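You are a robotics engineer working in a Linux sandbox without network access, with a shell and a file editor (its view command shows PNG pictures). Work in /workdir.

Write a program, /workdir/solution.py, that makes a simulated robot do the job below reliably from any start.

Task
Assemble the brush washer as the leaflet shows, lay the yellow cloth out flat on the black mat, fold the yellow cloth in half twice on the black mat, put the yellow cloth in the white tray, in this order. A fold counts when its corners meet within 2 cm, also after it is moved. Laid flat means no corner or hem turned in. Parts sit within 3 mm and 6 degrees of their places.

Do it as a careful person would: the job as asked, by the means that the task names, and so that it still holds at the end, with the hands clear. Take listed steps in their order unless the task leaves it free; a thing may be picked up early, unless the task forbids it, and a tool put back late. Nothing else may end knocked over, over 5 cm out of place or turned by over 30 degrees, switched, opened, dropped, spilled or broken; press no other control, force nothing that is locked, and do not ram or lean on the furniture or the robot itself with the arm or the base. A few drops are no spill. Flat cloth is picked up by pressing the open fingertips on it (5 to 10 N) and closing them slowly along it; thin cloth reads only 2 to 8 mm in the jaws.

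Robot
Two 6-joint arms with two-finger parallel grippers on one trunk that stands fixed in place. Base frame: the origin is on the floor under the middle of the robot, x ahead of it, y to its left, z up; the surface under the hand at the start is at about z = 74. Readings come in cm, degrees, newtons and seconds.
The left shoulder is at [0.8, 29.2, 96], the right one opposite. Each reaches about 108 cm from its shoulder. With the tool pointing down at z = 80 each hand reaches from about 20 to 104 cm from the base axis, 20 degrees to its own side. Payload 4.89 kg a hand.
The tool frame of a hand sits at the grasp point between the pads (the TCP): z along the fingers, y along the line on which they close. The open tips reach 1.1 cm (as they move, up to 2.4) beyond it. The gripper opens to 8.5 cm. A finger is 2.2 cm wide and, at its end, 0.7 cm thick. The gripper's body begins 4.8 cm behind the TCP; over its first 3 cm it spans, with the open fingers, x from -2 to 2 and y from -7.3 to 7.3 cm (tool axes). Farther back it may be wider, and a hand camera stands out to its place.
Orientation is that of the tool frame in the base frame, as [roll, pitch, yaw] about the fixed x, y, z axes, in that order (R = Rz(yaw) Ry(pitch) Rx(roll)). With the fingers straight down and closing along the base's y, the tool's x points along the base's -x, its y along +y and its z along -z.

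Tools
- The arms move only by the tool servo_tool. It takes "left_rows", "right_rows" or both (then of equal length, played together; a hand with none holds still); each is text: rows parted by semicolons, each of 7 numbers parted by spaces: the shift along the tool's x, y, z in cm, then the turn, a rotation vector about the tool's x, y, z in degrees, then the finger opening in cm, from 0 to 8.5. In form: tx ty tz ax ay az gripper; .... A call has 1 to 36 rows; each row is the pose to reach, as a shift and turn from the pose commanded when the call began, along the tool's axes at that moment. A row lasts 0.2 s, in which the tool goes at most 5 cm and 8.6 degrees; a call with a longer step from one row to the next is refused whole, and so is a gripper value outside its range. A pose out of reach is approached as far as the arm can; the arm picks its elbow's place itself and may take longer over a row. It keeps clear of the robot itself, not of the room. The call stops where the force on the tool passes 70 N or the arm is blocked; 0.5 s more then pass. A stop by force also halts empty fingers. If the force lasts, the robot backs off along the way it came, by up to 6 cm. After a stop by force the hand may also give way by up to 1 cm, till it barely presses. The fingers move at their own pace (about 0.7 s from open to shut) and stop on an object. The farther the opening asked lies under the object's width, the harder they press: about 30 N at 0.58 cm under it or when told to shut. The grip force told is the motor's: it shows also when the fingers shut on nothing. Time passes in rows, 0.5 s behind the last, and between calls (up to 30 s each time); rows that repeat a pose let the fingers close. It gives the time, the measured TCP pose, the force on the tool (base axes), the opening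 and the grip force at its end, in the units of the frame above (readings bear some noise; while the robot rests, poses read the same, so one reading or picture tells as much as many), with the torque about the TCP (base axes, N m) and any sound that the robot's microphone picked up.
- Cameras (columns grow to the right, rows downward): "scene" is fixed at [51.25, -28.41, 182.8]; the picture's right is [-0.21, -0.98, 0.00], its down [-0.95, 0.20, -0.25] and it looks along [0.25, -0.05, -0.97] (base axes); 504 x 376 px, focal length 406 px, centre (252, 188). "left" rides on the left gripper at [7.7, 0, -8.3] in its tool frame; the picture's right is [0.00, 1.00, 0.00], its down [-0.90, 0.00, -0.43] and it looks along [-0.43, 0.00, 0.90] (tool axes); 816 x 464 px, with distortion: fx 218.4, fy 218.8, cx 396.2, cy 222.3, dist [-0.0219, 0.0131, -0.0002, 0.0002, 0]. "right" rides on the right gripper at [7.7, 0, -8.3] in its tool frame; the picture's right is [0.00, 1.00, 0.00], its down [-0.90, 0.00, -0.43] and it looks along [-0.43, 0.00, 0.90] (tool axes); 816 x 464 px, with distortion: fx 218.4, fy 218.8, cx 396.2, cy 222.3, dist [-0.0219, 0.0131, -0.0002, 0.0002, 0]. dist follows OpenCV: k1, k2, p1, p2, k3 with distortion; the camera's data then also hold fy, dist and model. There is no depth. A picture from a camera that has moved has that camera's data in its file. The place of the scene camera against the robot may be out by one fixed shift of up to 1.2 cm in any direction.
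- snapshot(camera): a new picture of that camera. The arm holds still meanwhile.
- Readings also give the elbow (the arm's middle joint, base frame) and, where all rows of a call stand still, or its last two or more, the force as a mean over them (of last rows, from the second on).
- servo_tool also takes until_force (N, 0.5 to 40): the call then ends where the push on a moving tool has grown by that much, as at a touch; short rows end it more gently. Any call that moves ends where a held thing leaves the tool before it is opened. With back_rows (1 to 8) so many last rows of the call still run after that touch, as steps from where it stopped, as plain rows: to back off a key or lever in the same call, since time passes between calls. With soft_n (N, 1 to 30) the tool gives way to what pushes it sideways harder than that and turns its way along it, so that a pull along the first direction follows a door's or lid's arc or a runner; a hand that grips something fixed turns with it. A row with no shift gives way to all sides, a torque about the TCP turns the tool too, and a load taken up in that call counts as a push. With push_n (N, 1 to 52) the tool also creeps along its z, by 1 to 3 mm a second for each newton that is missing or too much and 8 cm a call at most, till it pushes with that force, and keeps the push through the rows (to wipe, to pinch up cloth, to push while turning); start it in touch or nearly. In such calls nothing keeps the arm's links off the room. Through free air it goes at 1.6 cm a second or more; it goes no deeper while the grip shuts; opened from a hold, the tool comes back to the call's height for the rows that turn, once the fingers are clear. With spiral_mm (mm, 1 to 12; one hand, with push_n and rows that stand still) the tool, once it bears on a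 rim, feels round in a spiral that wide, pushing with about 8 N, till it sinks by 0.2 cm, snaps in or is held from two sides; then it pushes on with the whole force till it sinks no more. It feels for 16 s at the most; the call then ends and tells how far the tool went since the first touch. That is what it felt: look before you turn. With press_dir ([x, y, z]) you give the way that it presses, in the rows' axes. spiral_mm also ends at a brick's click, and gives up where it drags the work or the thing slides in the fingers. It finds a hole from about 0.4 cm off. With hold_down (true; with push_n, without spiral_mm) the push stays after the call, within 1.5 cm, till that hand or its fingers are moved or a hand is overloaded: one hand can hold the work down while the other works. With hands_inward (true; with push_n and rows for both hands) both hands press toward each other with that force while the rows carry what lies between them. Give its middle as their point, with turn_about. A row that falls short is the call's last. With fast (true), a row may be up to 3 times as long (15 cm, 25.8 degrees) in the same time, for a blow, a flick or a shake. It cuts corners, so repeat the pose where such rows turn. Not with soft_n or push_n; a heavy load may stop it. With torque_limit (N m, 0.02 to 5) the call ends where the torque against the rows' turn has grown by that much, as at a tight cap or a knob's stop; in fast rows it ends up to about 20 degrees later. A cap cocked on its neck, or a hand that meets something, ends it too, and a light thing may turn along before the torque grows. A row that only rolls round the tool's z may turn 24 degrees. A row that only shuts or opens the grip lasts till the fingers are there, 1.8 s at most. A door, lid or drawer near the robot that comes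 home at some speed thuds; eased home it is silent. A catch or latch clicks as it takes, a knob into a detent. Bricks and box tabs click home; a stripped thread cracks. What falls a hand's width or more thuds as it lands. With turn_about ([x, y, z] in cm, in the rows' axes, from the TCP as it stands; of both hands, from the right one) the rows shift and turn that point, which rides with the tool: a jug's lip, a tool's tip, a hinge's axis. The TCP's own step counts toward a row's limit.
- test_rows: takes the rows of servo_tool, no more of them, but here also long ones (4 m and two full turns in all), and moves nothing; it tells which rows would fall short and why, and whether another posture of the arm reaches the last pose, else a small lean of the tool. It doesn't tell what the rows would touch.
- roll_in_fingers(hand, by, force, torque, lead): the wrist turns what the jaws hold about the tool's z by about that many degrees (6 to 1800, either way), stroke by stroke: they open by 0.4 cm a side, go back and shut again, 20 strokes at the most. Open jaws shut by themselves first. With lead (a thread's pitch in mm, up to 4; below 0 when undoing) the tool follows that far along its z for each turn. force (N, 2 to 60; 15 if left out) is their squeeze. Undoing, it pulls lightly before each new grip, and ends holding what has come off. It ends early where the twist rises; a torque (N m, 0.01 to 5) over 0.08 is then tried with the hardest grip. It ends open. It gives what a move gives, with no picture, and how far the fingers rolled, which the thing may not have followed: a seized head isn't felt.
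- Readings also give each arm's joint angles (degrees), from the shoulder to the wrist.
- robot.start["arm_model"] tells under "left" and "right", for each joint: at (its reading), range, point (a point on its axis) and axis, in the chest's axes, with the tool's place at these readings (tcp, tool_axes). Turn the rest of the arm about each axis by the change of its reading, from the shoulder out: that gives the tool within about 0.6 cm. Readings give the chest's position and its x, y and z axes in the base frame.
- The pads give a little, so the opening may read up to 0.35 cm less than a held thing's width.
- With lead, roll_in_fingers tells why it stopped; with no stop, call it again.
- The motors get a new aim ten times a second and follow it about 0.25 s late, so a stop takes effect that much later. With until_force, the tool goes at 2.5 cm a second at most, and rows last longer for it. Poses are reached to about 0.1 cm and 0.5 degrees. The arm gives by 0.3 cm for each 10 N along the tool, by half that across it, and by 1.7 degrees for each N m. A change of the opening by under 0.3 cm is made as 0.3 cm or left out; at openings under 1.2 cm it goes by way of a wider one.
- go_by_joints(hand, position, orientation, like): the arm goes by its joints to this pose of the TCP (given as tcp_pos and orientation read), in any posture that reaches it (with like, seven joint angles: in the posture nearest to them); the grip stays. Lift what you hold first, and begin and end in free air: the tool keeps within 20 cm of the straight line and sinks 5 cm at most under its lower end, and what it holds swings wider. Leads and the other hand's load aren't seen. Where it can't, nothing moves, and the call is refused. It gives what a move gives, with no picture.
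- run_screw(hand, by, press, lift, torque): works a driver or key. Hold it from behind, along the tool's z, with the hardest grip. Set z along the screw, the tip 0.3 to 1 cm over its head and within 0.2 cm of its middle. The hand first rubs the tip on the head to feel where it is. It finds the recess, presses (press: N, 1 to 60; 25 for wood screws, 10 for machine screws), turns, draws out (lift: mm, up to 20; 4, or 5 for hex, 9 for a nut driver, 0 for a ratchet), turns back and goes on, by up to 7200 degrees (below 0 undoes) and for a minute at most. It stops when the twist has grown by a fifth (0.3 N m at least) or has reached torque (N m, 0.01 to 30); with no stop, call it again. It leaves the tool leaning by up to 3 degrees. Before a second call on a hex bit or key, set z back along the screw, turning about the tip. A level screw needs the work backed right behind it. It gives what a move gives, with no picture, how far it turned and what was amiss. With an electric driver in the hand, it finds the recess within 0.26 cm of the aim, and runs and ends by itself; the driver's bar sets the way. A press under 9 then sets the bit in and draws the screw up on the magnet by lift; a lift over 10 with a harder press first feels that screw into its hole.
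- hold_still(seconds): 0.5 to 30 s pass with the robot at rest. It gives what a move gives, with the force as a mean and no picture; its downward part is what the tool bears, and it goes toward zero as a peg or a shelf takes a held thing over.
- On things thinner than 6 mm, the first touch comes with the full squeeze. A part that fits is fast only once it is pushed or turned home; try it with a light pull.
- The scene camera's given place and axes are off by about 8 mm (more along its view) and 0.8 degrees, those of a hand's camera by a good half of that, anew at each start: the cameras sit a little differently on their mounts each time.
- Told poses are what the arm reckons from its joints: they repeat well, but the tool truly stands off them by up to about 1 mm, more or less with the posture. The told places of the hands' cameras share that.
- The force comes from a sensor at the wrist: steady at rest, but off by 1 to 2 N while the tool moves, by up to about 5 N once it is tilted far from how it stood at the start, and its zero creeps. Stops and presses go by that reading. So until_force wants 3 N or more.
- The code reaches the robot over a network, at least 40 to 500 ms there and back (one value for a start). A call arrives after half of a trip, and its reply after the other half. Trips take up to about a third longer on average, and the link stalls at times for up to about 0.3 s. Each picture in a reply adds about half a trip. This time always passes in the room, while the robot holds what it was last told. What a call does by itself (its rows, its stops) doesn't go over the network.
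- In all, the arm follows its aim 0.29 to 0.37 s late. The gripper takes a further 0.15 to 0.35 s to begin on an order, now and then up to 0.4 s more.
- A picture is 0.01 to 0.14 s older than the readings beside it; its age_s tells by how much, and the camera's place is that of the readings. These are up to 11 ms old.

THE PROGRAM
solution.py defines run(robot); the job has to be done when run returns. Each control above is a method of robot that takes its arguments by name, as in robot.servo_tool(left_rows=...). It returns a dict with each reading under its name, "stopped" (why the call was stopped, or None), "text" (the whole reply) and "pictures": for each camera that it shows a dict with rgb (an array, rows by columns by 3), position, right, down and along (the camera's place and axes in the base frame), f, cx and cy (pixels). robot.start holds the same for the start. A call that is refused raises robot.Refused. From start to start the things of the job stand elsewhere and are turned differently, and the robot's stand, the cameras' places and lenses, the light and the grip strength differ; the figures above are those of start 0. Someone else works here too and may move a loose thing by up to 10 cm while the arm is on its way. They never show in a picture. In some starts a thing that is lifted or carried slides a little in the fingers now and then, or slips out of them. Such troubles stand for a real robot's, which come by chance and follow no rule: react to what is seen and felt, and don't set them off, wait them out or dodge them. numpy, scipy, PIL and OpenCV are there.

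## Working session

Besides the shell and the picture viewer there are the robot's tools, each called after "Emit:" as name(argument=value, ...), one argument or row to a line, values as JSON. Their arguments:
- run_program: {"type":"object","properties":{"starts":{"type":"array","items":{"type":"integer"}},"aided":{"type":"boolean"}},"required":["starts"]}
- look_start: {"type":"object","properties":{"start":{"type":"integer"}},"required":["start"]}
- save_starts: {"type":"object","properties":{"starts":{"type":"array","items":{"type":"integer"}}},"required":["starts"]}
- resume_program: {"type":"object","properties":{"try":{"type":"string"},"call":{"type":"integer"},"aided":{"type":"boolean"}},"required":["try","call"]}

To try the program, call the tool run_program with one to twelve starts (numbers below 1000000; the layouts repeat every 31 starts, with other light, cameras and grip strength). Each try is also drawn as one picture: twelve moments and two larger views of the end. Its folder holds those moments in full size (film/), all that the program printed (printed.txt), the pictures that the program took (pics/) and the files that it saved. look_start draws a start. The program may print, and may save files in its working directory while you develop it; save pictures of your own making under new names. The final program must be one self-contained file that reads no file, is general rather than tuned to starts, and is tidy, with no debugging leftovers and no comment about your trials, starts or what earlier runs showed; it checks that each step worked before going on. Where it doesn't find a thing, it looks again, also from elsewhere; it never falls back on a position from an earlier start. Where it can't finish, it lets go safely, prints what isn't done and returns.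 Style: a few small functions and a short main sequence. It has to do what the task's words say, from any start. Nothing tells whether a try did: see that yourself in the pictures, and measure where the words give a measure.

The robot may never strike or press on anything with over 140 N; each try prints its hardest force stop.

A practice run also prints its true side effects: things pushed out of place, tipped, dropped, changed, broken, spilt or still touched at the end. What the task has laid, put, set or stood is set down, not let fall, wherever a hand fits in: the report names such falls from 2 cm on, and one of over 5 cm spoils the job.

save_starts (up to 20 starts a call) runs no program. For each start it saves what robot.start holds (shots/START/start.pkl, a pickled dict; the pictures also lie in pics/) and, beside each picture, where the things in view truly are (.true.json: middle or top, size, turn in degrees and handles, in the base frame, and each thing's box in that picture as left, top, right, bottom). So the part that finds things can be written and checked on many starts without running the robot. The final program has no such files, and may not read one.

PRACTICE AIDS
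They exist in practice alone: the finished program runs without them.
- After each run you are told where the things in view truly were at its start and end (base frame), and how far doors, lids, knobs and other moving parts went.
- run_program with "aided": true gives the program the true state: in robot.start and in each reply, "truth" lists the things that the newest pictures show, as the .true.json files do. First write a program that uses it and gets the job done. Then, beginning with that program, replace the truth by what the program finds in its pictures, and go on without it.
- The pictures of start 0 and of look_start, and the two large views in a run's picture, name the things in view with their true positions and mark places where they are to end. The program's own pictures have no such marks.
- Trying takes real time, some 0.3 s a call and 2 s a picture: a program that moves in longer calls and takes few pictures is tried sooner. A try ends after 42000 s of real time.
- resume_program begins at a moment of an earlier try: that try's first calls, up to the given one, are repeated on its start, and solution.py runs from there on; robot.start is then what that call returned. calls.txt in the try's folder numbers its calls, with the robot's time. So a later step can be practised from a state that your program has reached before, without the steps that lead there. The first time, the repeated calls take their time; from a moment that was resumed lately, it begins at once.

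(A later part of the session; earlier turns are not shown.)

```bash
cd /workdir; cat src/40_cloth_vision.py src/50_pinch.py
```

```text
# ---------------------------------------------------------------- seeing the cloth

CLOTH, LAYER = 29.3, 0.22


def silhouette(view, centre, reach, z=MAT_Z + 0.15):
    """The outline of the largest yellow patch near a place, as points on the plane at height z."""
    plan = Plan(centre[:2] - reach, centre[:2] + reach, z, reach / 170)
    rgb, seen = plan.draw(view)
    red, green, blue = np.moveaxis(rgb, -1, 0)
    strength = (green - blue) * (seen & (green > 0.58 * red) & (blue < 0.62 * green))
    yellow = strength > np.maximum(0.45 * cv2.dilate(strength, np.ones((7, 7))), 14)
    patches = cv2.findContours(cv2.morphologyEx(yellow.astype(np.uint8), cv2.MORPH_OPEN, np.ones((2, 2))),
                               cv2.RETR_EXTERNAL, cv2.CHAIN_APPROX_NONE)[0]
    patch = max(patches, key=cv2.contourArea, default=None)
    if patch is None or cv2.contourArea(patch) * plan.cell ** 2 < 2:
        raise Failed('the cloth is not in sight')
    return plan.points[patch[:, 0, 1], patch[:, 0, 0]]


def extreme(points, heading):
    """The point of an outline that lies farthest toward a heading."""
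    ahead = points @ unit(heading)
    tip = points[ahead > ahead.max() - 0.25].mean(0)
    return tip + (ahead.max() - tip @ unit(heading)) * unit(heading)


def straight_edge(points, start, end):
    """The line that fits the middle of the outline between two of its points, as (a, b, c) of ax + by + c = 0."""
    along = unit(heading_of(end - start))
    share = (points - start) @ along / max(apart(start, end), 1)
    middle = points[(abs(share - 0.5) < 0.36) & (abs((points - start) @ np.cross(UP, along)) < 3), :2]
    if len(middle) < 5:
        middle = np.array([start, end + 0.1 * along])[:, :2]
    dx, dy, x, y = cv2.fitLine(middle.astype(np.float32), cv2.DIST_HUBER, 0.1, 0.01, 0.01).ravel()
    return np.array([dy, -dx, dx * y - dy * x])


class Shape:
    """The cloth from above: its `tips`, and the `corners` where its straight edges would meet.

    Both run near left, near right, far right, far left; side k runs from corner k to the next.
    """

    def __init__(self, points):
        flat = points[:, :2].astype(np.float32)
        self.points, self.share = points, cv2.contourArea(flat) / CLOTH ** 2
        self.turn = wrap(cv2.minAreaRect(flat)[2], 90)
        self.outward = self.turn + np.array([135, 225, 315, 45])
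        self.tips = np.array([extreme(points, heading) for heading in self.outward])
        edges = np.array([straight_edge(points, self.tips[k], self.tips[(k + 1) % 4]) for k in range(4)])
        self.corners = np.array([at_height(c / (c[2] + 1e-9), points[0, 2]) for c in np.cross(np.roll(edges, 1, 0), edges)])
        self.sides = np.linalg.norm(self.corners - np.roll(self.corners, -1, 0), axis=1)
        self.missing = np.array([(c - t) @ unit(h) for c, t, h in zip(self.corners, self.tips, self.outward)])

    def beside(self, corner, distance, outward):
        """The outermost point of the side that faces outward, over a finger's width, at a distance from a corner."""
        along = unit(outward + 90) * np.sign(wrap(outward - self.outward[corner]))
        start = self.corners[corner] + distance * along
        edge = self.points[abs((self.points - start) @ along) < 1.1]
        return start + ((edge - start) @ unit(outward)).max() * unit(outward)

    def is_whole(self):
        return self.share > 0.95 and self.sides.min() > CLOTH - 1.3

    def is_folded(self, folds, leeway=0.0):
        """Whether no layer stands out from the outline that so many folds leave."""
        longest = (CLOTH + 1.6 if folds == 1 else CLOTH / 2 + 1.4, CLOTH / 2 + (1.1 if folds == 1 else 1.4))
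        return 0.94 - leeway / 10 < self.share * 2 ** folds < 1.16 + leeway / 10 and (self.sides < np.tile(longest, 2) + leeway).all()


def hem_of(view, point, axis):
    """For a strip that has a ridge along an axis: where its hems cross the axis, and how much length the ridge takes."""
    offsets = silhouette(view, point, 19, MAT_Z + 2 * LAYER) - point
    along, across = offsets @ unit(axis), offsets @ unit(axis + 90)
    hems = np.median([0, *along[(along < 3) & (abs(abs(across) - 5.5) < 1)]])
    ends = across[abs(along - hems - 3.5) < 0.5]
    return point + hems * unit(axis), CLOTH - (np.ptp(ends) if len(ends) else 0)


# ---------------------------------------------------------------- pinching the cloth

FINGERTIP = 0.7
SOME_CLOTH, ALL_LAYERS = 0.12, 0.3


def shortfall(opening):
    """How far short of their shut length the fingers end at an opening."""
    return 0.027 * max(opening - 2.6, 0) * (opening - 0.4)


def sideways(hand, pose, spare=0):
    """The pose leaned as far as the reach asks, but only so that both fingertips stay level."""
    return suited(hand, pose, pose.heading + 180 * (unit(pose.heading) @ (pose.tip - SHOULDER[hand]) < 0), spare)


def camera_side(hand, place, closing, wish):
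    """Of the two headings that close the fingers along a line, the one nearer to the wish that the wrist allows."""
    poses = [suited(hand, Pose(place, closing + turn)) for turn in (90, -90)]
    return min(poses, key=lambda pose: (abs(arm_at(hand, pose)[1]) > 165, abs(pose.heading - wish))).heading


class Grip:
    """Two fingertips set down `outer` and `inner` cm in from a corner; the inner one stays put.

    An outer finger that starts beside the cloth stands lower, on the mat, and so pushes all layers up.
    With both fingers on the cloth, only the top layer comes.
    """
    window = 1.8

    def __init__(self, hand, point, inward, wish, outer=-1, inner=3.2, layers=1, turn=0, lean=0):
        self.hand, self.inward, self.closing, self.least_lean = hand, inward, inward + turn, lean * unit(inward)
        self.inner, self.opening, self.layers = inner, inner - outer, layers
        self.rise = self.step = (0.11 + 0.06 * layers) * (outer < 0)
        self.camera = camera_side(hand, point, self.closing, wish)
        self.set_at(point)

    def set_at(self, point):
        self.point = point
        self.lean = sideways(self.hand, Pose(self.middle(0) + 2 * UP, self.camera, self.least_lean)).lean

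    def middle(self, opening):
        return self.point + unit(self.inward) * (self.inner - opening / 2)

    def pose(self, opening, height=0):
        slope = self.rise / (max(opening, 2) + FINGERTIP)
        z = MAT_Z + self.layers * LAYER - slope * (opening + FINGERTIP) / 2 - shortfall(opening) + height
        return Pose(at_height(self.middle(max(opening, 0.4)), z), self.camera,
                    self.lean + np.degrees(slope) * unit(self.closing), opening)

    def aim(self, view):
        """Correct the grip's point from a close view."""
        points = silhouette(view, self.point, 8, MAT_Z + 0.7 * self.layers * LAYER)
        along, across = (abs((points - self.point) @ unit(self.inward + turn)) for turn in (0, 90))
        points = points[(along < 2.5) & (across < self.window)]
        if not len(points):
            raise Failed('the cloth has moved')
        self.set_at(extreme(points, self.inward + 180))
        self.rise = self.step


class Edge(Grip):
    """A grip that is set on an edge instead of a corner."""
    window = 0.3


class Ridge(Edge):
    """Both fingertips close along an edge onto a point of it, raising a ridge across all layers of the cloth."""

    def __init__(self, hand, point, inward, wish, inset, layers=1, lean=0):
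        self.inset = inset
        super().__init__(hand, point, inward, wish, 0, 4, layers, turn=90, lean=lean)

    def middle(self, opening):
        return self.point + self.inset * unit(self.inward)


def stroke(rig, grips, openings):
    """Press on the cloth and go through the openings; returns why it was stopped, if it was."""
    rows = {}
    for hand, grip in grips.items():
        height = rig.pose(hand).tip[2] - grip.pose(rig.width(hand)).tip[2]
        rows[hand] = [grip.pose(opening, height) for opening in openings]
    return rig.play(rows, push_n=8)


def load_on(rig, grip, unloaded):
    """Which fingertip bears the press: from -1 for the outer one alone to 1 for the inner one alone."""
    force, moment = rig.wrench(grip.hand) - unloaded
    along, across = unit(grip.closing), unit(grip.closing + 90)
    offset = -(100 * moment @ across + FINGER * force @ along) / max(force[2], 3)
    return np.clip(2 * offset / (grip.opening + FINGERTIP), -1, 1)


def press(rig, grips, opening):
    """Set the open fingertips down, and tip the tools till both fingers bear."""
    rig.go({hand: grip.pose(opening, 1.0) for hand, grip in grips.items()}, settle=4)
    unloaded = {hand: rig.wrench(hand) for hand in grips}
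    stroke(rig, grips, [opening] * 4)
    for change in (0.12, 0.09, 0.06, 0.03):
        stroke(rig, grips, [opening] * 3)
        loads = {grip: load_on(rig, grip, unloaded[hand]) for hand, grip in grips.items()}
        if max(map(abs, loads.values())) < 0.55:
            return
        for grip, load in loads.items():
            grip.rise = min(grip.rise + change * load, grip.step + 0.2)


def pinch_once(rig, grips):
    """Press the open fingertips on the cloth, close them slowly along it, and lift a little."""
    opening = max(grip.opening for grip in grips.values())
    rig.travel({hand: grip.pose(opening).backed(6) for hand, grip in grips.items()})
    for hand, grip in grips.items():
        grip.aim(rig.look(hand))
    press(rig, grips, opening)
    for _ in range(3):
        if not stroke(rig, grips, [*np.arange(min(map(rig.width, grips)) - 0.4, 1.15, -0.4), 0, 0, 0]):
            break
    for _ in range(3):
        if not rig.play({hand: [grip.pose(0, height) for height in (0.7, 1.5)] for hand, grip in grips.items()}):
            break


def pinch(rig, grips):
    for _ in range(3):
        pinch_once(rig, grips)
        grips = {hand: grip for hand, grip in grips.items() if not SOME_CLOTH < rig.width(hand) < 1.5}
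        if not grips:
            return
        let_go(rig, {hand: grip.closing + 180 for hand, grip in grips.items()}, 4)
    raise Failed('the cloth could not be pinched up')


def unpinch(rig, grips):
    """Set the grips down and stroke what they hold flat again."""
    rig.go({hand: grip.pose(0, 0.4) for hand, grip in grips.items()})
    stroke(rig, grips, [0] * 4)
    stroke(rig, grips, np.arange(1.3, 5, 0.4))
    rig.go({hand: grip.pose(5).backed(6) for hand, grip in grips.items()})


def pinch_layers(rig, grips, least):
    """Pinch up the cloth, and undo it if a grip reads thinner than it should."""
    pinch_once(rig, grips)
    if not all(least < rig.width(hand) < 1.5 for hand in grips):
        unpinch(rig, grips)
        raise Failed('the fingers did not catch every layer')


def pinch_pair(rig, grips):
    """Pinch with both hands: at once if they have room, else the nearer first, which then leans aside."""
    if apart(grips[LEFT].point, grips[RIGHT].point) > 26:
        return pinch(rig, grips)
    first, second = sorted(HANDS, key=lambda hand: grips[hand].point[0])
    rig.travel({second: PARKED[second]})
    pinch(rig, {first: grips[first]})
    rig.go({first: rig.pose(first).but(lean=24 * unit(heading_of(grips[second].point - grips[first].point)))})
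    pinch(rig, {second: grips[second]})


def let_go(rig, outward, widest, **push):
    """Move each outer finger outward while the inner one stays, then lift; a push strokes the cloth flat."""
    if push:
        rig.play({hand: [rig.pose(hand)] * 2 for hand in outward}, **push)
    rows = {}
    for hand, heading in outward.items():
        now, width = rig.pose(hand), max(rig.width(hand), 0.3)
        _, side, down = now.rotation.as_matrix().T
        side = side * np.sign(side @ unit(heading))
        rows[hand] = [now.moved(side * (opening - width) / 2 + down * shortfall(opening)).but(opening=opening)
                      for opening in np.linspace(1.3, widest, int(2 * widest) - 1)]
    rig.play(rows, **push)
    rig.go(*({hand: rig.pose(hand).moved(z * UP) for hand in outward} for z in (0.3, 6)), step=2)


def poise(rig, place, height, line, opening=0.0, bias=0.0):
    """Bring the right hand over a place, its fingers one behind the other along a line; returns its pose."""
    pose = Pose(at_height(place, MAT_Z + height), camera_side(RIGHT, place, line, 180), bias * unit(line), opening)
    rig.travel({RIGHT: sideways(RIGHT, pose, 3)})
    return rig.pose(RIGHT)


def iron(rig, start, outward):
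    """Hold the cloth down with one finger and stroke it flat with the other, which is set a little higher."""
    pose = poise(rig, start, 1.4, outward, 1.3, 2.6)
    rig.play({RIGHT: [pose] * 4}, push_n=5)
    let_go(rig, {RIGHT: outward}, 8.3, push_n=5)


def pat(rig, corner, outward):
    """Press a raised corner down."""
    pose = poise(rig, corner - 1.4 * unit(outward), 3, outward)
    rig.play({RIGHT: [pose] * 16}, push_n=5)
    rig.go({RIGHT: rig.pose(RIGHT).moved(4 * UP)}, step=1)


def tap(rig, point, outward, depth):
    """Push the shut fingers along the mat against an edge, so that the layers that stand out slide in."""
    pose = poise(rig, point + 2.2 * unit(outward), 0.6, outward)
    rig.go({RIGHT: pose.moved(-1.2 * UP)}, step=0.15, until_force=3)
    pose = rig.pose(RIGHT).moved(0.1 * UP)
    rig.go(*({RIGHT: pose.moved(-way * unit(outward))} for way in (0, 1.5 + depth, 1.5 + depth, 0)), step=0.4)
```

```bash
cd /workdir; cat src/60_cloth.py; cat dev/build.sh dev/trA.py dev/expI.py dev/spy.py dev/sub.py dev/ld.py dev/pics.py
```

```text
# ---------------------------------------------------------------- spreading, folding and carrying the cloth

HANG = 31
VEE, GUIDE = 18, 0.3


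def inward_at(shape, corner):
    """The heading from a point of the outline into the cloth that lies round it."""
    ring = np.array([unit(heading) for heading in range(0, 360, 4)])
    outline = shape.points[:, :2].astype(np.float32)
    inside = [cv2.pointPolygonTest(outline, (corner + 5 * v)[:2].tolist(), False) > 0 for v in ring]
    return heading_of(ring[inside].sum(0))


def pair(left, right, twists):
    """Both hands with their tips at two points and their wrists apart; the cameras face outward, turned by the twists."""
    axis = heading_of(right - left)
    lean = 1.2 * max(25 - apart(left, right), 0) * unit(axis)
    return {LEFT: Pose(left, axis + 180 - twists[0], lean), RIGHT: Pose(right, axis + twists[1], -lean)}


class Cloth:
    """The steps with the cloth. It is laid by drawing it up over the table's near edge, which smooths it."""

    def __init__(self, rig, mat):
        self.rig, self.mat = rig, at_height(mat, MAT_Z)
        self.near, self.left = mat[0] - MAT_SIZE[0] / 2, mat[1] + MAT_SIZE[1] / 2
        self.folds, self.layered, self.strokes, self.misses = 0, False, np.zeros(4, int), 0

    def look(self, *places):
        """The cloth's shape, seen from over the first of the places, or else of the table, where it shows."""
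        for place in (*places, *(self.mat + offset for offset in ((-3, 2, 0), (-3, -30, 0), (-3, 20, 0)))):
            with contextlib.suppress(Failed):
                shape = self.look_over(place)
                low, high = shape.points.min(0), shape.points.max(0)
                cut_off = high[0] > place[0] + 17 or max(high[1] - place[1], place[1] - low[1]) > 27
                return self.look_over((low + high) / 2 + (1, 0, 0)) if cut_off else shape
        raise Failed('the yellow cloth was not found')

    def look_over(self, place):
        self.rig.travel({LEFT: Pose(self.mat + (-20, 50, 24), 110, opening=4),
                         RIGHT: Pose(at_height(place, MAT_Z) + (7, 0, 25), 180, (-8, 0, 0), 8.5)})
        return Shape(silhouette(self.rig.look(RIGHT), place, 28, MAT_Z + 0.15 + 0.4 * (self.folds == 2)))

    def by_turns(self, *choices):
        """The first choice, and another one after each miss."""
        return choices[self.misses % len(choices)]

    def check_held(self):
        if min(map(self.rig.width, HANDS)) < SOME_CLOTH - 0.03:
            raise Failed('the cloth slipped out of the fingers')

    def span(self):
        return apart(self.rig.pose(LEFT).tip, self.rig.pose(RIGHT).tip)

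    def abreast(self, x, y, z, span, twists):
        left = np.array([self.near + x, y, MAT_Z + z])
        return {hand: sideways(hand, pose, 1.2) for hand, pose in pair(left, left - (0, span, 0), twists).items()}

    def hang(self, y, span):
        """Lift the held edge and swing it round till the cloth hangs from hands that are side by side."""
        left, right = self.rig.pose(LEFT), self.rig.pose(RIGHT)
        axis = heading_of(right.tip - left.tip)
        twists = np.array([wrap(axis + 180 - left.heading), wrap(right.heading - axis)])
        square, ways = 180 * np.round(twists / 180), []
        for share in np.linspace(0, 1, 5):
            tip = at_height(left.tip + (np.array([self.near + 7, y, 0]) - left.tip) * share, MAT_Z + HANG - 14 * (1 - share))
            ways.append(pair(tip, tip + span * unit(axis + wrap(-90 - axis) * share), twists + (square - twists) * share))
        self.rig.go(*ways, step=3)
        self.check_held()
        return square

    def spread(self, grips):
        """Hang the cloth from two grips, pull its top edge taut and lay it on the mat."""
        rig, inset = self.rig, 0.7 * grips[LEFT].inner
        y, end = self.left - 2.5 - inset, CLOTH + 2.8 - inset
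        pinch_pair(rig, grips)
        square = self.hang(y, np.clip(self.span(), 15, CLOTH - 2 * inset - 2))
        rig.go({RIGHT: rig.pose(RIGHT).moved((0, self.span() - 31, 0))}, step=0.4, until_force=3)
        span = self.span() - 0.5
        ways = [(-9, HANG, 0), (-9, 8, 0), (11.5, 4, -30), (end - 3, 2.5, -45), (end, 0.7, -45)]
        rig.go(*(self.abreast(x, y, z, span, square + twist) for x, z, twist in ways), step=2.5)
        let_go(rig, {LEFT: 45, RIGHT: -45}, grips[LEFT].inner + 0.8, push_n=5)

    def fetch(self, shape, point, goal):
        """With the right hand, draw a point of the outline low over the mat to a goal."""
        rig, inward = self.rig, inward_at(shape, point)
        pinch(rig, {RIGHT: Grip(RIGHT, point, inward, 230)})
        start = rig.pose(RIGHT)
        goal = start.but(tip=at_height(goal, MAT_Z + 0.7))
        rig.go({RIGHT: start.moved(1.2 * UP)}, {RIGHT: goal.moved(2 * UP)}, {RIGHT: goal}, step=2.5)
        let_go(rig, {RIGHT: inward + 180}, 4, push_n=5)

    def open_out(self, shape):
        """Spread the cloth from two neighbouring corners of its outline; where it lies in layers, by the top one."""
        left, right = extreme(shape.points, 125), extreme(shape.points, 235)
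        if shape.share > 0.62:
            left, right = shape.tips[[0, 3]]
        elif apart(left, right) < 11:
            right = extreme(shape.points, 70)
        nearest = min(left, right, key=lambda point: point[0])
        if nearest[0] < self.near + 1:
            point = min(shape.points, key=lambda point: apart(point, (self.near + 9, nearest[1])))
            return self.fetch(shape, point, (max(point[0], self.near + 7) + 8, point[1]))
        peel = dict(outer=1.2, inner=5.2, layers=2) if self.layered and shape.share < 0.62 else {}
        if peel and apart(left, right) < 19:
            self.layered = False
            pinch(self.rig, {RIGHT: Grip(RIGHT, left, inward_at(shape, left), 230, **peel)})
            return self.put_down()
        if not reaches(LEFT, Pose(left + 3 * unit(inward_at(shape, left)) + 2 * UP, 90)):
            return self.fetch(shape, left, (self.near + 6, self.left - 5))
        axis = heading_of(right - left)
        self.spread({LEFT: Grip(LEFT, left, inward_at(shape, left), axis + 180, **peel),
                     RIGHT: Grip(RIGHT, right, inward_at(shape, right), axis + 360, **peel)})
        self.layered, self.strokes = not peel, np.zeros(4, int)

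    def smooth(self, shape, corners):
        """Iron corners that are turned in, beginning behind the flap."""
        for k in corners:
            self.strokes[k] += 1
            way = np.clip(2 * shape.missing[k] + 2.5, 6.5, 12)
            iron(self.rig, shape.corners[k] - way * unit(shape.outward[k]), shape.outward[k])

    def put_down(self):
        """Draw whatever the hands still hold onto the mat and let go."""
        rig = self.rig
        holding = [hand for hand in HANDS if rig.opening[hand] == 0 and rig.width(hand) > SOME_CLOTH - 0.03]
        for hand in set(HANDS) - set(holding) if holding else ():
            with contextlib.suppress(Failed):
                rig.travel({hand: PARKED[hand]})
        low = all(rig.pose(hand).tip[2] < MAT_Z + 4 and rig.pose(hand).tip[0] > self.near for hand in holding)
        if len(holding) == 1 or not low:
            span = self.span() if len(holding) == 2 else 25
            y = self.left - (-8 if LEFT not in holding else 5 if RIGHT in holding else 12)
            end = 28 if LEFT in holding else 35
            lifted = {hand: rig.pose(hand).but(tip=at_height(rig.pose(hand).tip, MAT_Z + HANG)) for hand in holding}
            lefts = [np.array([self.near + x, y, MAT_Z + z]) for x, z in ((-7, HANG), (-7, 8), (end - 1, 3), (end, 1))]
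            for way in [lifted] + [pair(left, left - (0, span, 0), (0, 0)) for left in lefts]:
                with contextlib.suppress(Failed):
                    rig.go({hand: way[hand] for hand in holding}, step=2.5)
        for hand in holding:
            with contextlib.suppress(Failed):
                let_go(rig, {hand: 0}, 4)

    def fold(self, y):
        """Lift the cloth by both ends of its middle line, so that it hangs doubled, and lay it down like that."""
        rig = self.rig
        held = {hand: rig.pose(hand) for hand in HANDS}
        start = held[LEFT].tip
        turn = wrap(-90 - heading_of(held[RIGHT].tip - start))

        def hands(left, share=1):
            swing = spin(share * turn)
            return {hand: Pose(left + swing.apply(pose.tip - start) * (0.99, 0.99, 0), pose.heading + share * turn,
                               swing.apply(pose.lean)) for hand, pose in held.items()}

        ways = [np.array([self.near + x, y, MAT_Z + z]) for x, z in ((-7, 17), (-7, 6), (8, 4), (14, 2), (15, 1))]
        top = at_height(start, ways[0][2])
        rig.go(*(hands(top + (ways[0] - top) * share ** 2, share) for share in (0, 0.25, 0.5, 0.75)), *map(hands, ways), step=2.2)
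        self.check_held()
        let_go(rig, {LEFT: 0, RIGHT: 0}, 3.5)
        self.folds += 1

    def first_fold(self, shape):
        left, right = (shape.corners[[0, 1]] + shape.corners[[3, 2]]) / 2
        axis = heading_of(right - left)
        inset = self.by_turns(1.5, 1.9, 1.2)
        pinch_layers(self.rig, {LEFT: Ridge(LEFT, left, axis, 90, inset), RIGHT: Ridge(RIGHT, right, axis + 180, 270, inset)},
                     SOME_CLOTH)
        self.fold(self.left - 3)

    def raise_ridge(self, fold, hem):
        """Draw the pinched strip on till a ridge rises across it; the left fingers keep its crest in the middle."""
        rig, ahead = self.rig, unit(hem.inward)
        rig.travel({LEFT: hem.pose(4).backed(6)})
        for way, step in ((0.4, 1.2), (1.8, 0.4)):
            for grip in (hem, fold):
                grip.set_at(grip.point + way * ahead)
            rig.go({LEFT: hem.pose(4, GUIDE).moved(0.4 * ahead), RIGHT: fold.pose(0, 1.1)}, step=step, settle=1)
        rig.go({LEFT: hem.pose(4).backed(6).moved(ahead)})
        for _ in range(6):
            point, slack = hem_of(rig.look(LEFT), hem.point, hem.inward)
            hem.set_at(point)
            if slack > 2.8:
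                return
            fold.set_at(fold.point + 0.5 * ahead)
            rig.go({RIGHT: fold.pose(0, 1.1)}, settle=1)

    def second_fold(self, shape):
        """Take the strip by the middle of its fold and, at the hems, by the ridge that runs out from there."""
        rig, (near, far) = self.rig, (shape.corners[[0, 3]] + shape.corners[[1, 2]]) / 2
        axis = heading_of(far - near)
        fold = Ridge(RIGHT, far, axis + 180, 180, self.by_turns(1.1, 0.8, 1.5), 2, VEE)
        hem = Ridge(LEFT, near, axis, 180, 1.5, 2, VEE)
        pinch_layers(rig, {RIGHT: fold}, ALL_LAYERS)
        self.raise_ridge(fold, hem)
        rig.go({LEFT: hem.pose(6.5, 3)}, {LEFT: hem.pose(6.5, 0.5)}, step=1)
        rig.play({LEFT: [hem.pose(opening, 0.5) for opening in (*np.linspace(5.8, 1.2, 8), 0, 0, 0)]})
        if not ALL_LAYERS < rig.width(LEFT) < 0.7:
            unpinch(rig, {LEFT: hem, RIGHT: fold})
            raise Failed('the fingers did not catch both hems in one crease')
        self.fold(self.left - 5)
        self.neaten(self.look())

    def neaten(self, shape):
        """Square the stack of corners and press it down."""
        if shape.is_folded(2, leeway=2):
            tap(self.rig, shape.beside(0, 3, shape.turn + 180), shape.turn + 180, 2.0)
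            shape = self.look()
            pat(self.rig, shape.tips[0], shape.outward[0])

    def find_tray(self):
        middle = self.mat + (0, -36, 0)
        views = [self.rig.look_from(RIGHT, middle + offset, heading)
                 for offset, heading in (((6, 3, 24), 180), ((-3, 3, 24), 100), ((-8, 3, 24), 20))]
        confidence, position, rotation = find_part(TRAY, views, middle[:2] - (16, 10), middle[:2] + (16, 12))
        if confidence < 0.4:
            raise Failed('the white tray was not found')
        return position, wrap(heading_of(rotation.apply(unit(0))), 90)

    def stow(self, shape):
        """Gather the closed end of the second fold, which holds all layers, and tow the packet into the tray."""
        rig, (tray, turn) = self.rig, self.find_tray()
        grip = Edge(RIGHT, shape.beside(2, 1, shape.turn - 90), shape.turn + 90, 180, inner=4.4, layers=4)
        pinch_layers(rig, {RIGHT: grip}, ALL_LAYERS if self.misses < 2 else SOME_CLOTH)
        now, middle, ways = rig.pose(RIGHT), shape.corners.mean(0), []
        first = heading_of(now.tip - middle)
        last = first - shape.turn + turn - 90
        end = tray + apart(now.tip, middle) * unit(last)
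        frame = np.array([now.tip, now.tip + 12 * unit(first), end - 30 * unit(last - 5), end])
        for t in np.linspace(0, 1, 25)[1:]:
            place = np.array([(1 - t) ** 3, 3 * t * (1 - t) ** 2, 3 * t ** 2 * (1 - t), t ** 3]) @ frame
            heading = heading_of(place - middle)
            middle = place - 7 * unit(heading)
            z = MAT_Z + np.interp(apart(place, end), (0, 2, 8, 20, 40), (1.2, 2, 4, 5, 3))
            lean = 2.2 * max(self.mat[1] - 34 - place[1], 0) * unit(-90)
            ways.append({RIGHT: Pose(at_height(place, z), now.heading + heading - first, lean)})
        rig.go(*ways, step=2)
        let_go(rig, {RIGHT: grip.inward + 180 + heading - first}, grip.inner + 0.5)
        shape = self.look(tray + (-3, 5, 0))
        if abs(spin(-turn).apply(shape.points - tray)[:, :2]).max() > 13 or not shape.is_folded(2, leeway=2):
            self.folds, self.layered = 0, True
            raise Failed('the cloth does not lie folded in the tray')
        with contextlib.suppress(Failed):
            pat(rig, shape.tips[3], shape.outward[3])

    def next_step(self):
        """Look at the cloth and do what it needs next; returns whether it is in the tray."""
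        shape = self.look()
        if self.folds and not shape.is_folded(self.folds):
            print('The fold is not neat; the cloth is opened again.')
            self.folds, self.layered = 0, True
        turned_in = np.flatnonzero(shape.missing > np.take((0.55, 1.25, np.inf), self.strokes))
        if self.folds == 2:
            self.stow(shape)
            return True
        if self.folds == 1:
            self.second_fold(shape)
        elif shape.share > 0.9 and len(turned_in):
            self.smooth(shape, turned_in)
        elif shape.is_whole() and shape.missing.max() < 1.5:
            self.first_fold(shape)
        else:
            self.open_out(shape)
        return False

    def fold_and_stow(self):
        for _ in range(30):
            try:
                if self.next_step():
                    return
                self.misses = 0
            except Failed as problem:
                print('Trying again:', problem)
                self.misses += 1
                self.put_down()
        raise Failed(f'the cloth is not {("laid flat and folded", "folded twice", "in the tray")[self.folds]}')
#!/bin/bash
cd /workdir; cat src/*.py dev/spy.py dev/trC.py dev/ids.py.txt "$@" > solution.py
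trace(Washer, '__init__', lambda r, w, *a: [p.name for p in PARTS if p not in w.things])
trace(Washer, 'plan', lambda r, w, part, *a: (part.name, r[0][0], round(r[1].heading), round(np.linalg.norm(r[1].lean)), r[2]))
trace(Washer, 'pick', lambda r, w, part, hand, *a: (err(r), w.rig.width(hand)))
trace(Washer, 'search', lambda r, w, part, n: err(w.things[part]))
trace(Washer, 'relocate', lambda r, w, *a: err(w.things[BASE]))
TD = []
trace(Washer, 'touch_down', None); _td = Washer.touch_down
def _t(w, *a): TD.append(round(float(_td(w, *a)), 2)); return TD[-1]
Washer.touch_down = _t
trace(Washer, 'insert', lambda r, w, hand, thing, goal: 'rim-%.2f end-%.2f' % (TD[-2]-TD[-1], TD[-2]-w.bearing_height(hand)))
SUP = []; _rf = Washer.refit
def _r(w, *a): r = _rf(w, *a); SUP.append('%s%.2f' % (r[1][0].name[0], r[0])); return r
Washer.refit = _r
def _sup(): s = ' '.join(SUP); SUP.clear(); return s
trace(Washer, 'inspect', lambda r, w: err(w.things[BASE]) + ' ' + _sup())
_hem_of = hem_of
def hem_of(view, point, axis):
    e, s = _hem_of(view, point, axis); builtins.print('(%.1f/%.1f)' % (s, CLOTH - np.ptp(CC()[:, 1])), end='', file=_f); return e, s
_next = Cloth.next_step
def next_step(c):
    if not hasattr(c, 't0'): c.t0 = SPY.t
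    if SPY.t > c.t0 + 380: print('CAPPED'); return True
    return _next(c)
Cloth.next_step = next_step
trace(Washer, 'stand_up', lambda r, w, part: '')
_assemble = Washer.assemble
def assemble(w):
    try:
        if TOPPLE and TOPPLE[0] in w.things:
            part, k, heading = TOPPLE; _, foot, turn = POSTURES[part][k]; r0 = spin(heading)
            goals = [(part, p + r.apply(foot), r * turn) for _, p, r in w.free_spots(part, 7, 48)]
            try: w.move(part, w.plan(part, goals)); w.forget(part); print('LAID DOWN', part.name, k)
            except Failed as e: print('lay down failed', e)
        _assemble(w)
    except Failed as e: print('ASSEMBLY FAILED', e)
    except Exception: print('CRASH', traceback.format_exc()[-600:])
    try: print('t%.0f FIT' % SPY.t, fit_report())
    except Exception: pass
Washer.assemble = assemble
_run = run
def run(robot):
    global SPY, TOPPLE; SPY = Spy(robot)
    TOPPLE = {0: (REST, 2, 0), 1: (REST, 1, 0), 5: (TANK, 1, 0), 22: (REST, 2, 0), 8: (REST, 1, 0), 9: (REST, 2, 0)}.get(sid(robot))
    try: _run(SPY)
    except Exception: print('CRASH', traceback.format_exc()[-600:])


# ======== development harness ========
import builtins, pickle, time, traceback
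np.set_printoptions(precision=2, suppress=True, linewidth=220)
_f = open('log.txt', 'w')
def print(*a): builtins.print(*a, file=_f, flush=True)
NAMES = {'base': 'brush washer base', 'tank': 'rinsing tank', 'plate': 'scrubbing plate', 'rest': 'notched brush rest', 'tray': 'white tray', 'cloth': 'yellow cloth'}
class Spy:
    def __init__(s, robot):
        s.robot, s.start, s.Refused, s.k, s.n, s.truth, s.tag, s.t, s.rig = robot, robot.start, robot.Refused, 0, 0, {}, 'start', 0, None; s.take(robot.start); s.n = 0
    def take(s, r):
        s.n += 1; s.t = r.get('time_s', s.t)
        for t in r.get('truth', []):
            if 'centre' in t: s.truth[t['name']] = t
        return r
    def servo_tool(s, **kw):
        r = s.take(s.robot.servo_tool(**kw))
        if 'spiral_mm' in kw: print('   spiral:', r['text'][:0], [l for l in r['text'].split('\n') if 'spiral' in l or 'felt' in l][:2], r['stopped'])
        elif r['stopped'] and 'as was asked' not in r['stopped']: print('   STOP #%d' % s.n, r['stopped'][:110])
        return r
    def snapshot(s, camera):
        r = s.take(s.robot.snapshot(camera=camera)); pic = r['pictures'][camera]; name = '%03d_%s_%s' % (s.k, s.tag, camera[0]); s.k += 1
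        cv2.imwrite(name + '.jpg', pic['rgb'][:, :, ::-1], [cv2.IMWRITE_JPEG_QUALITY, 97]); d = {k: v for k, v in pic.items() if k != 'rgb'}
        d.update(truth=dict(s.truth), cloth=s.truth.get('yellow cloth'), mount=s.rig.mounts[camera].copy(), call=s.n, tip=s.rig.pose(camera).tip, readings={k: v for k, v in s.rig.readings.items() if k.startswith(('left', 'right'))})
        pickle.dump(d, open(name + '.pkl', 'wb')); return r
def err(thing):
    t = SPY.truth.get(NAMES[thing[0].name])
    if not t: return thing[0].name + ' ?'
    c = thing[1] + thing[2].apply([0, 0, thing[0].size[2]/2])
    return '%s%s %.1f t%s' % (thing[0].name, c - t['centre'], wrap(heading_of(thing[2].apply(unit(0))) - t['yaw'], thing[0].symmetry), t['tilt'])
def trace(owner, name, after=None, tag=None):
    f = getattr(owner, name) if owner else globals()[name]
    def g(*a, **k):
        old = SPY.tag; SPY.tag = tag or (name.replace('_', '') if tag is None else old)
        try: r = f(*a, **k)
        except Failed as e: print('#%d t%.0f %s FAILED %s' % (SPY.n, SPY.t, name, str(e)[:120])); raise
        finally: SPY.tag = old
        if after:
            try: print('#%d t%.0f %s' % (SPY.n, SPY.t, name), after(r, *a))
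            except Exception: print('trace error', name, traceback.format_exc()[-200:])
        return r
    setattr(owner, name, g) if owner else globals().__setitem__(name, g)
_init = Rig.__init__
def _rig(s, robot): _init(s, robot); SPY.rig = s
Rig.__init__ = _rig
def fit_report():
    T = SPY.truth; b = T.get(NAMES['base']); out = []
    for part in (TANK, PLATE, REST):
        t = T.get(NAMES[part.name])
        if b and t: out.append('%s%s %.0f t%s' % (part.name, spin(-b['yaw']).apply(np.subtract(t['centre'], b['centre'])) + [0, 0, 1.1 - part.size[2]/2] - SEATS[part][0], wrap(t['yaw'] - b['yaw'], part.symmetry), t['tilt']))
    return ' '.join(out)
def sub(f, a, b):
    f = [g for g in __import__('glob').glob('/workdir/src/%s*.py' % f)][0]
    s = open(f).read(); assert s.count(a) == 1, (f, a, s.count(a)); open(f, 'w').write(s.replace(a, b))
def between(f, a, z, b):
    f = [g for g in __import__('glob').glob('/workdir/src/%s*.py' % f)][0]
    s = open(f).read(); assert s.count(a) == 1, (f, a, s.count(a)); i = s.index(a); j = s.index(z, i) if z else len(s); open(f, 'w').write(s[:i] + b + s[j:])
import sys,pickle,glob,time,os,numpy as np
exec(''.join(open(f).read() for f in sorted(glob.glob('/workdir/src/[0-8]*.py'))))
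np.set_printoptions(precision=2,suppress=True,linewidth=200)
N={'base':'brush washer base','tank':'rinsing tank','plate':'scrubbing plate','rest':'notched brush rest','tray':'white tray'}
def load(f,mount=None):
    d=pickle.load(open(f[:-3]+'pkl','rb')); d['rgb']=cv2.imread(f[:-3]+'jpg')[:,:,::-1]
    v=View(d,d.get('mount',np.zeros(9)) if mount is None else mount); v.d=d; v.hand=LEFT if f[-5]=='l' else RIGHT; return v
def true(v,part):
    t=v.d['truth'][N[part.name]]; return part,np.array(t['centre'])-[0,0,part.size[2]/2],spin(t['yaw'])
import sys,glob,cv2,numpy as np,os
# pics.py cols file-globs... ; crop rows 60..330, cols 230..560 (env C=x0,x1,y0,y1, K=scale)
x0,x1,y0,y1=map(int,os.environ.get('C','250,550,90,330').split(',')); K=float(os.environ.get('K',1)); ims=[]
for g in sys.argv[2:]:
    last=g.endswith('$'); fs=sorted(glob.glob(g.rstrip('$')))
    for f in fs[-1:] if last else fs:
        im=cv2.resize(cv2.imread(f)[y0:y1,x0:x1],None,fx=K,fy=K,interpolation=cv2.INTER_CUBIC if K>1 else cv2.INTER_AREA); cv2.putText(im,f.split('start')[1][:-4],(3,12),0,0.4,(0,255,0),1); ims.append(im)
c=int(sys.argv[1])
while len(ims)%c: ims.append(ims[0]*0)
cv2.imwrite('viz/a.png',np.vstack([np.hstack(ims[k:k+c]) for k in range(0,len(ims),c)]))
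```

```bash
cd /workdir; for s in 8 23; do echo "== $s"; grep -v "^(" runs/030_start$s/log.txt | head -60 | cut -c1-170; done; ls runs/030_start8 | head -100 | tr '\n' ' '
```

```text
== 8
#22 t46 __init__ []
#22 t46 plan ('rest', 'r', -172, 44, 1.4)
#27 t66 pick ('rest[-0.03  0.04 -0.05] -0.4 t0', 1.4)
LAID DOWN rest 1
#40 t99 search rest[0.01 0.1  0.  ] -2.4 t90
#40 t99 plan ('rest', 'r', -2, 32, 1.4)
#45 t112 pick ('rest[-0.02  0.08  0.  ] -0.4 t90', 1.4)
#50 t123 stand_up 
#59 t151 search rest[-0.01  0.09 -0.05] -1.0 t0
#59 t151 plan ('base', 'l', 47, 12, 6.8)
#64 t166 pick ('base[ 0.05 -0.01  0.  ] -0.1 t0', 6.8)
#73 t183 inspect base[-0.02  0.05  0.  ] 0.5 t0 r0.79 r0.86 b0.91 b0.91 b0.92
#73 t183 plan ('tank', 'r', 28, 8, 5.4)
#78 t196 pick ('tank[-0.11  0.18  0.  ] 0.1 t0', 5.4)
   spiral:  [] stopped in row 3 (right hand): it sank and bears again, or is held from two sides; the commanded pose is now the measured one
#86 t213 insert rim--0.02 end-1.17
#92 t227 inspect base[0.05 0.06 0.  ] -0.2 t0 t0.91 b0.91 b0.92 t0.96
#92 t227 plan ('plate', 'l', 12, 0, 1.6)
#94 t234 pick FAILED the plate has moved
Trying again: the plate has moved
#120 t302 search FAILED the plate was not found
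Trying again: the plate was not found
#144 t369 search FAILED the plate was not found
Trying again: the plate was not found
#168 t435 search FAILED the plate was not found
Trying again: the plate was not found
#192 t502 search FAILED the plate was not found
Trying again: the plate was not found
#216 t569 search FAILED the plate was not found
Trying again: the plate was not found
#240 t636 search FAILED the plate was not found
Trying again: the plate was not found
#264 t704 search plate[0.   0.05 0.  ] -0.3 t0
#268 t715 inspect base[0.05 0.05 0.  ] -0.0 t0 p0.27 b0.89 b0.89 t0.94
#268 t715 plan ('plate', 'l', 12, 0, 1.6)
#273 t728 pick ('plate[ 0.02 -0.05  0.  ] -0.3 t0', 1.6)
#280 t742 insert rim-4.01 end-3.93
#286 t754 inspect base[0.04 0.06 0.  ] -0.2 t0 p0.74 b0.91 b0.91 t0.94 p0.73
#286 t754 plan ('rest', 'l', -1, 0, 1.4)
#291 t768 pick ('rest[-0.04 -0.03 -0.05] 0.0 t0', 1.4)
   STOP #298 stopped in row 3 (left hand): the held thing left the tool; the commanded pose is now the measured one
#298 t785 touch_down FAILED stopped in row 3 (left hand): the held thing left the tool; the commanded pose is now the measured one
#298 t785 insert FAILED stopped in row 3 (left hand): the held thing left the tool; the commanded pose is now the measured one
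Trying again: stopped in row 3 (left hand): the held thing left the tool; the commanded pose is now the measured one
#316 t837 search rest[-1.99  1.27 -0.2 ] 81.5 t90
#316 t837 plan FAILED no hand can get at the rest
#316 t837 plan FAILED no hand can get at the rest
#316 t837 stand_up FAILED no hand can get at the rest
Trying again: no hand can get at the rest
#316 t837 plan FAILED no hand can get at the rest
#316 t837 plan FAILED no hand can get at the rest
#316 t837 stand_up FAILED no hand can get at the rest
Trying again: no hand can get at the rest
#316 t837 plan FAILED no hand can get at the rest
#316 t837 plan FAILED no hand can get at the rest
#316 t837 stand_up FAILED no hand can get at the rest
Trying again: no hand can get at the rest
#316 t837 plan FAILED no hand can get at the rest
#316 t837 plan FAILED no hand can get at the rest
#316 t837 stand_up FAILED no hand can get at the rest
== 23
#22 t46 __init__ []
#22 t46 plan ('base', 'r', -162, 0, 6.8)
#27 t66 pick ('base[-0.07 -0.08  0.  ] -0.1 t0', 6.8)
#36 t86 inspect base[-0.02 -0.06  0.  ] 0.3 t0 b0.98 b0.97 b0.96
#36 t86 plan ('tank', 'l', 20, 0, 5.4)
#41 t101 pick ('tank[ 0.01 -0.08  0.  ] 0.0 t0', 5.4)
#48 t114 insert rim-1.19 end-1.12
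#54 t125 inspect base[ 0.08 -0.05  0.  ] 0.2 t0 t0.96 b0.88 b0.88 t0.91
#54 t125 plan ('plate', 'l', 87, 4, 1.6)
#59 t137 pick ('plate[-0.04 -0.09  0.  ] 0.9 t0', 1.6)
#66 t153 insert rim-4.01 end-3.94
#72 t165 inspect base[-0.02 -0.06  0.  ] 0.2 t0 p0.66 b0.88 b0.88 t0.86 p0.46
#72 t165 plan ('rest', 'r', -172, 0, 1.4)
#77 t177 pick ('rest[-0.09  0.01 -0.05] 0.1 t0', 1.41)
#84 t189 insert rim-0.98 end-0.92
#90 t203 inspect base[-0.02 -0.03  0.  ] 0.2 t0 r0.78 b0.82 b0.82 t0.83 p0.43 r0.66
#114 t272 search FAILED the plate was not found
Trying again: the plate was not found
#138 t340 search FAILED the plate was not found
Trying again: the plate was not found
#162 t409 search FAILED the plate was not found
Trying again: the plate was not found
#186 t478 search FAILED the plate was not found
Trying again: the plate was not found
#210 t546 search FAILED the plate was not found
Trying again: the plate was not found
#234 t614 search FAILED the plate was not found
Trying again: the plate was not found
#258 t683 search FAILED the plate was not found
Trying again: the plate was not found
#282 t751 search FAILED the plate was not found
Trying again: the plate was not found
#306 t819 search FAILED the plate was not found
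Trying again: the plate was not found
#330 t888 search FAILED the plate was not found
Trying again: the plate was not found
#354 t956 search FAILED the plate was not found
Trying again: the plate was not found
#378 t1024 search FAILED the plate was not found
Trying again: the plate was not found
#402 t1092 search FAILED the plate was not found
Trying again: the plate was not found
#426 t1160 search FAILED the plate was not found
Trying again: the plate was not found
#450 t1228 search FAILED the plate was not found
Trying again: the plate was not found
#474 t1296 search FAILED the plate was not found
Trying again: the plate was not found
ASSEMBLY FAILED the brush washer is not fully assembled
t1296 FIT tank[ 0.02 -0.    0.  ] 0 t0 plate[0.09 0.07 0.1 ] 0 t0 rest[-0.08 -0.    0.15] 0 t0
#476 t1302 look open 0.34 share 0.34 z [0.1 0.1 0.1 0.2]
#485 t1317 pinch_once r w0.23 c3[0.  0.1 0.5] (0.17:-0.4)
#490 t1324 fetch 
#492 t1328 look open 0.38 share 0.38 z [0.1 0.1 0.1 0.6]
#503 t1349 pinch_once l w0.27 c3[ 0.1 -0.1  0.7] (0.20:-0.8)
#514 t1366 pinch_once r w0.23 c2[ 2.3 -0.6 -0.9] (0.24:-0.4)
#521 t1388 spread 
#523 t1393 look open 0.97 share 1.00 sides [29.3 28.8 29.5 30. ] miss [0.  0.1 0.4 1.6] true [-0.2  0.4  0.3  2.2] z [0.1 1.2 0.1 1.1] [0 1 2 3]
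#528 t1405 iron 
#530 t1409 look open 0.99 share 1.01 sides [29.5 28.8 29.6 30. ] miss [0.1 0.2 0.3 0.9] true [-0.1  0.5  0.2  1.2] z [0.1 1.2 0.1 0.2] [0 1 2 3]
000_start_r.jpg 000_start_r.pkl 001_start_r.jpg 001_start_r.pkl 002_start_r.jpg 002_start_r.pkl 003_start_r.jpg 003_start_r.pkl 004_start_r.jpg 004_start_r.pkl 005_start_r.jpg 005_start_r.pkl 006_start_l.jpg 006_start_l.pkl 007_start_l.jpg 007_start_l.pkl 008_start_l.jpg 008_start_l.pkl 009_start_l.jpg 009_start_l.pkl 010_start_l.jpg 010_start_l.pkl 011_pick_r.jpg 011_pick_r.pkl 012_search_r.jpg 012_search_r.pkl 013_search_r.jpg 013_search_r.pkl 014_search_r.jpg 014_search_r.pkl 015_search_r.jpg 015_search_r.pkl 016_pick_r.jpg 016_pick_r.pkl 017_search_r.jpg 017_search_r.pkl 018_search_r.jpg 018_search_r.pkl 019_search_r.jpg 019_search_r.pkl 020_search_r.jpg 020_search_r.pkl 021_pick_l.jpg 021_pick_l.pkl 022_inspect_l.jpg 022_inspect_l.pkl 023_inspect_l.jpg 023_inspect_l.pkl 024_pick_r.jpg 024_pick_r.pkl 025_inspect_l.jpg 025_inspect_l.pkl 026_inspect_l.jpg 026_inspect_l.pkl 027_pick_l.jpg 027_pick_l.pkl 028_search_l.jpg 028_search_l.pkl 029_search_l.jpg 029_search_l.pkl 030_search_r.jpg 030_search_r.pkl 031_search_r.jpg 031_search_r.pkl 032_search_r.jpg 032_search_r.pkl 033_search_r.jpg 033_search_r.pkl 034_search_r.jpg 034_search_r.pkl 035_search_r.jpg 035_search_r.pkl 036_search_r.jpg 036_search_r.pkl 037_search_r.jpg 037_search_r.pkl 038_search_l.jpg 038_search_l.pkl 039_search_l.jpg 039_search_l.pkl 040_search_l.jpg 040_search_l.pkl 041_search_l.jpg 041_search_l.pkl 042_search_r.jpg 042_search_r.pkl 043_search_r.jpg 043_search_r.pkl 044_search_r.jpg 044_search_r.pkl 045_search_r.jpg 045_search_r.pkl 046_search_r.jpg 046_search_r.pkl 047_search_r.jpg 047_search_r.pkl 048_search_r.jpg 048_search_r.pkl 049_search_r.jpg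 049_search_r.pkl 
```

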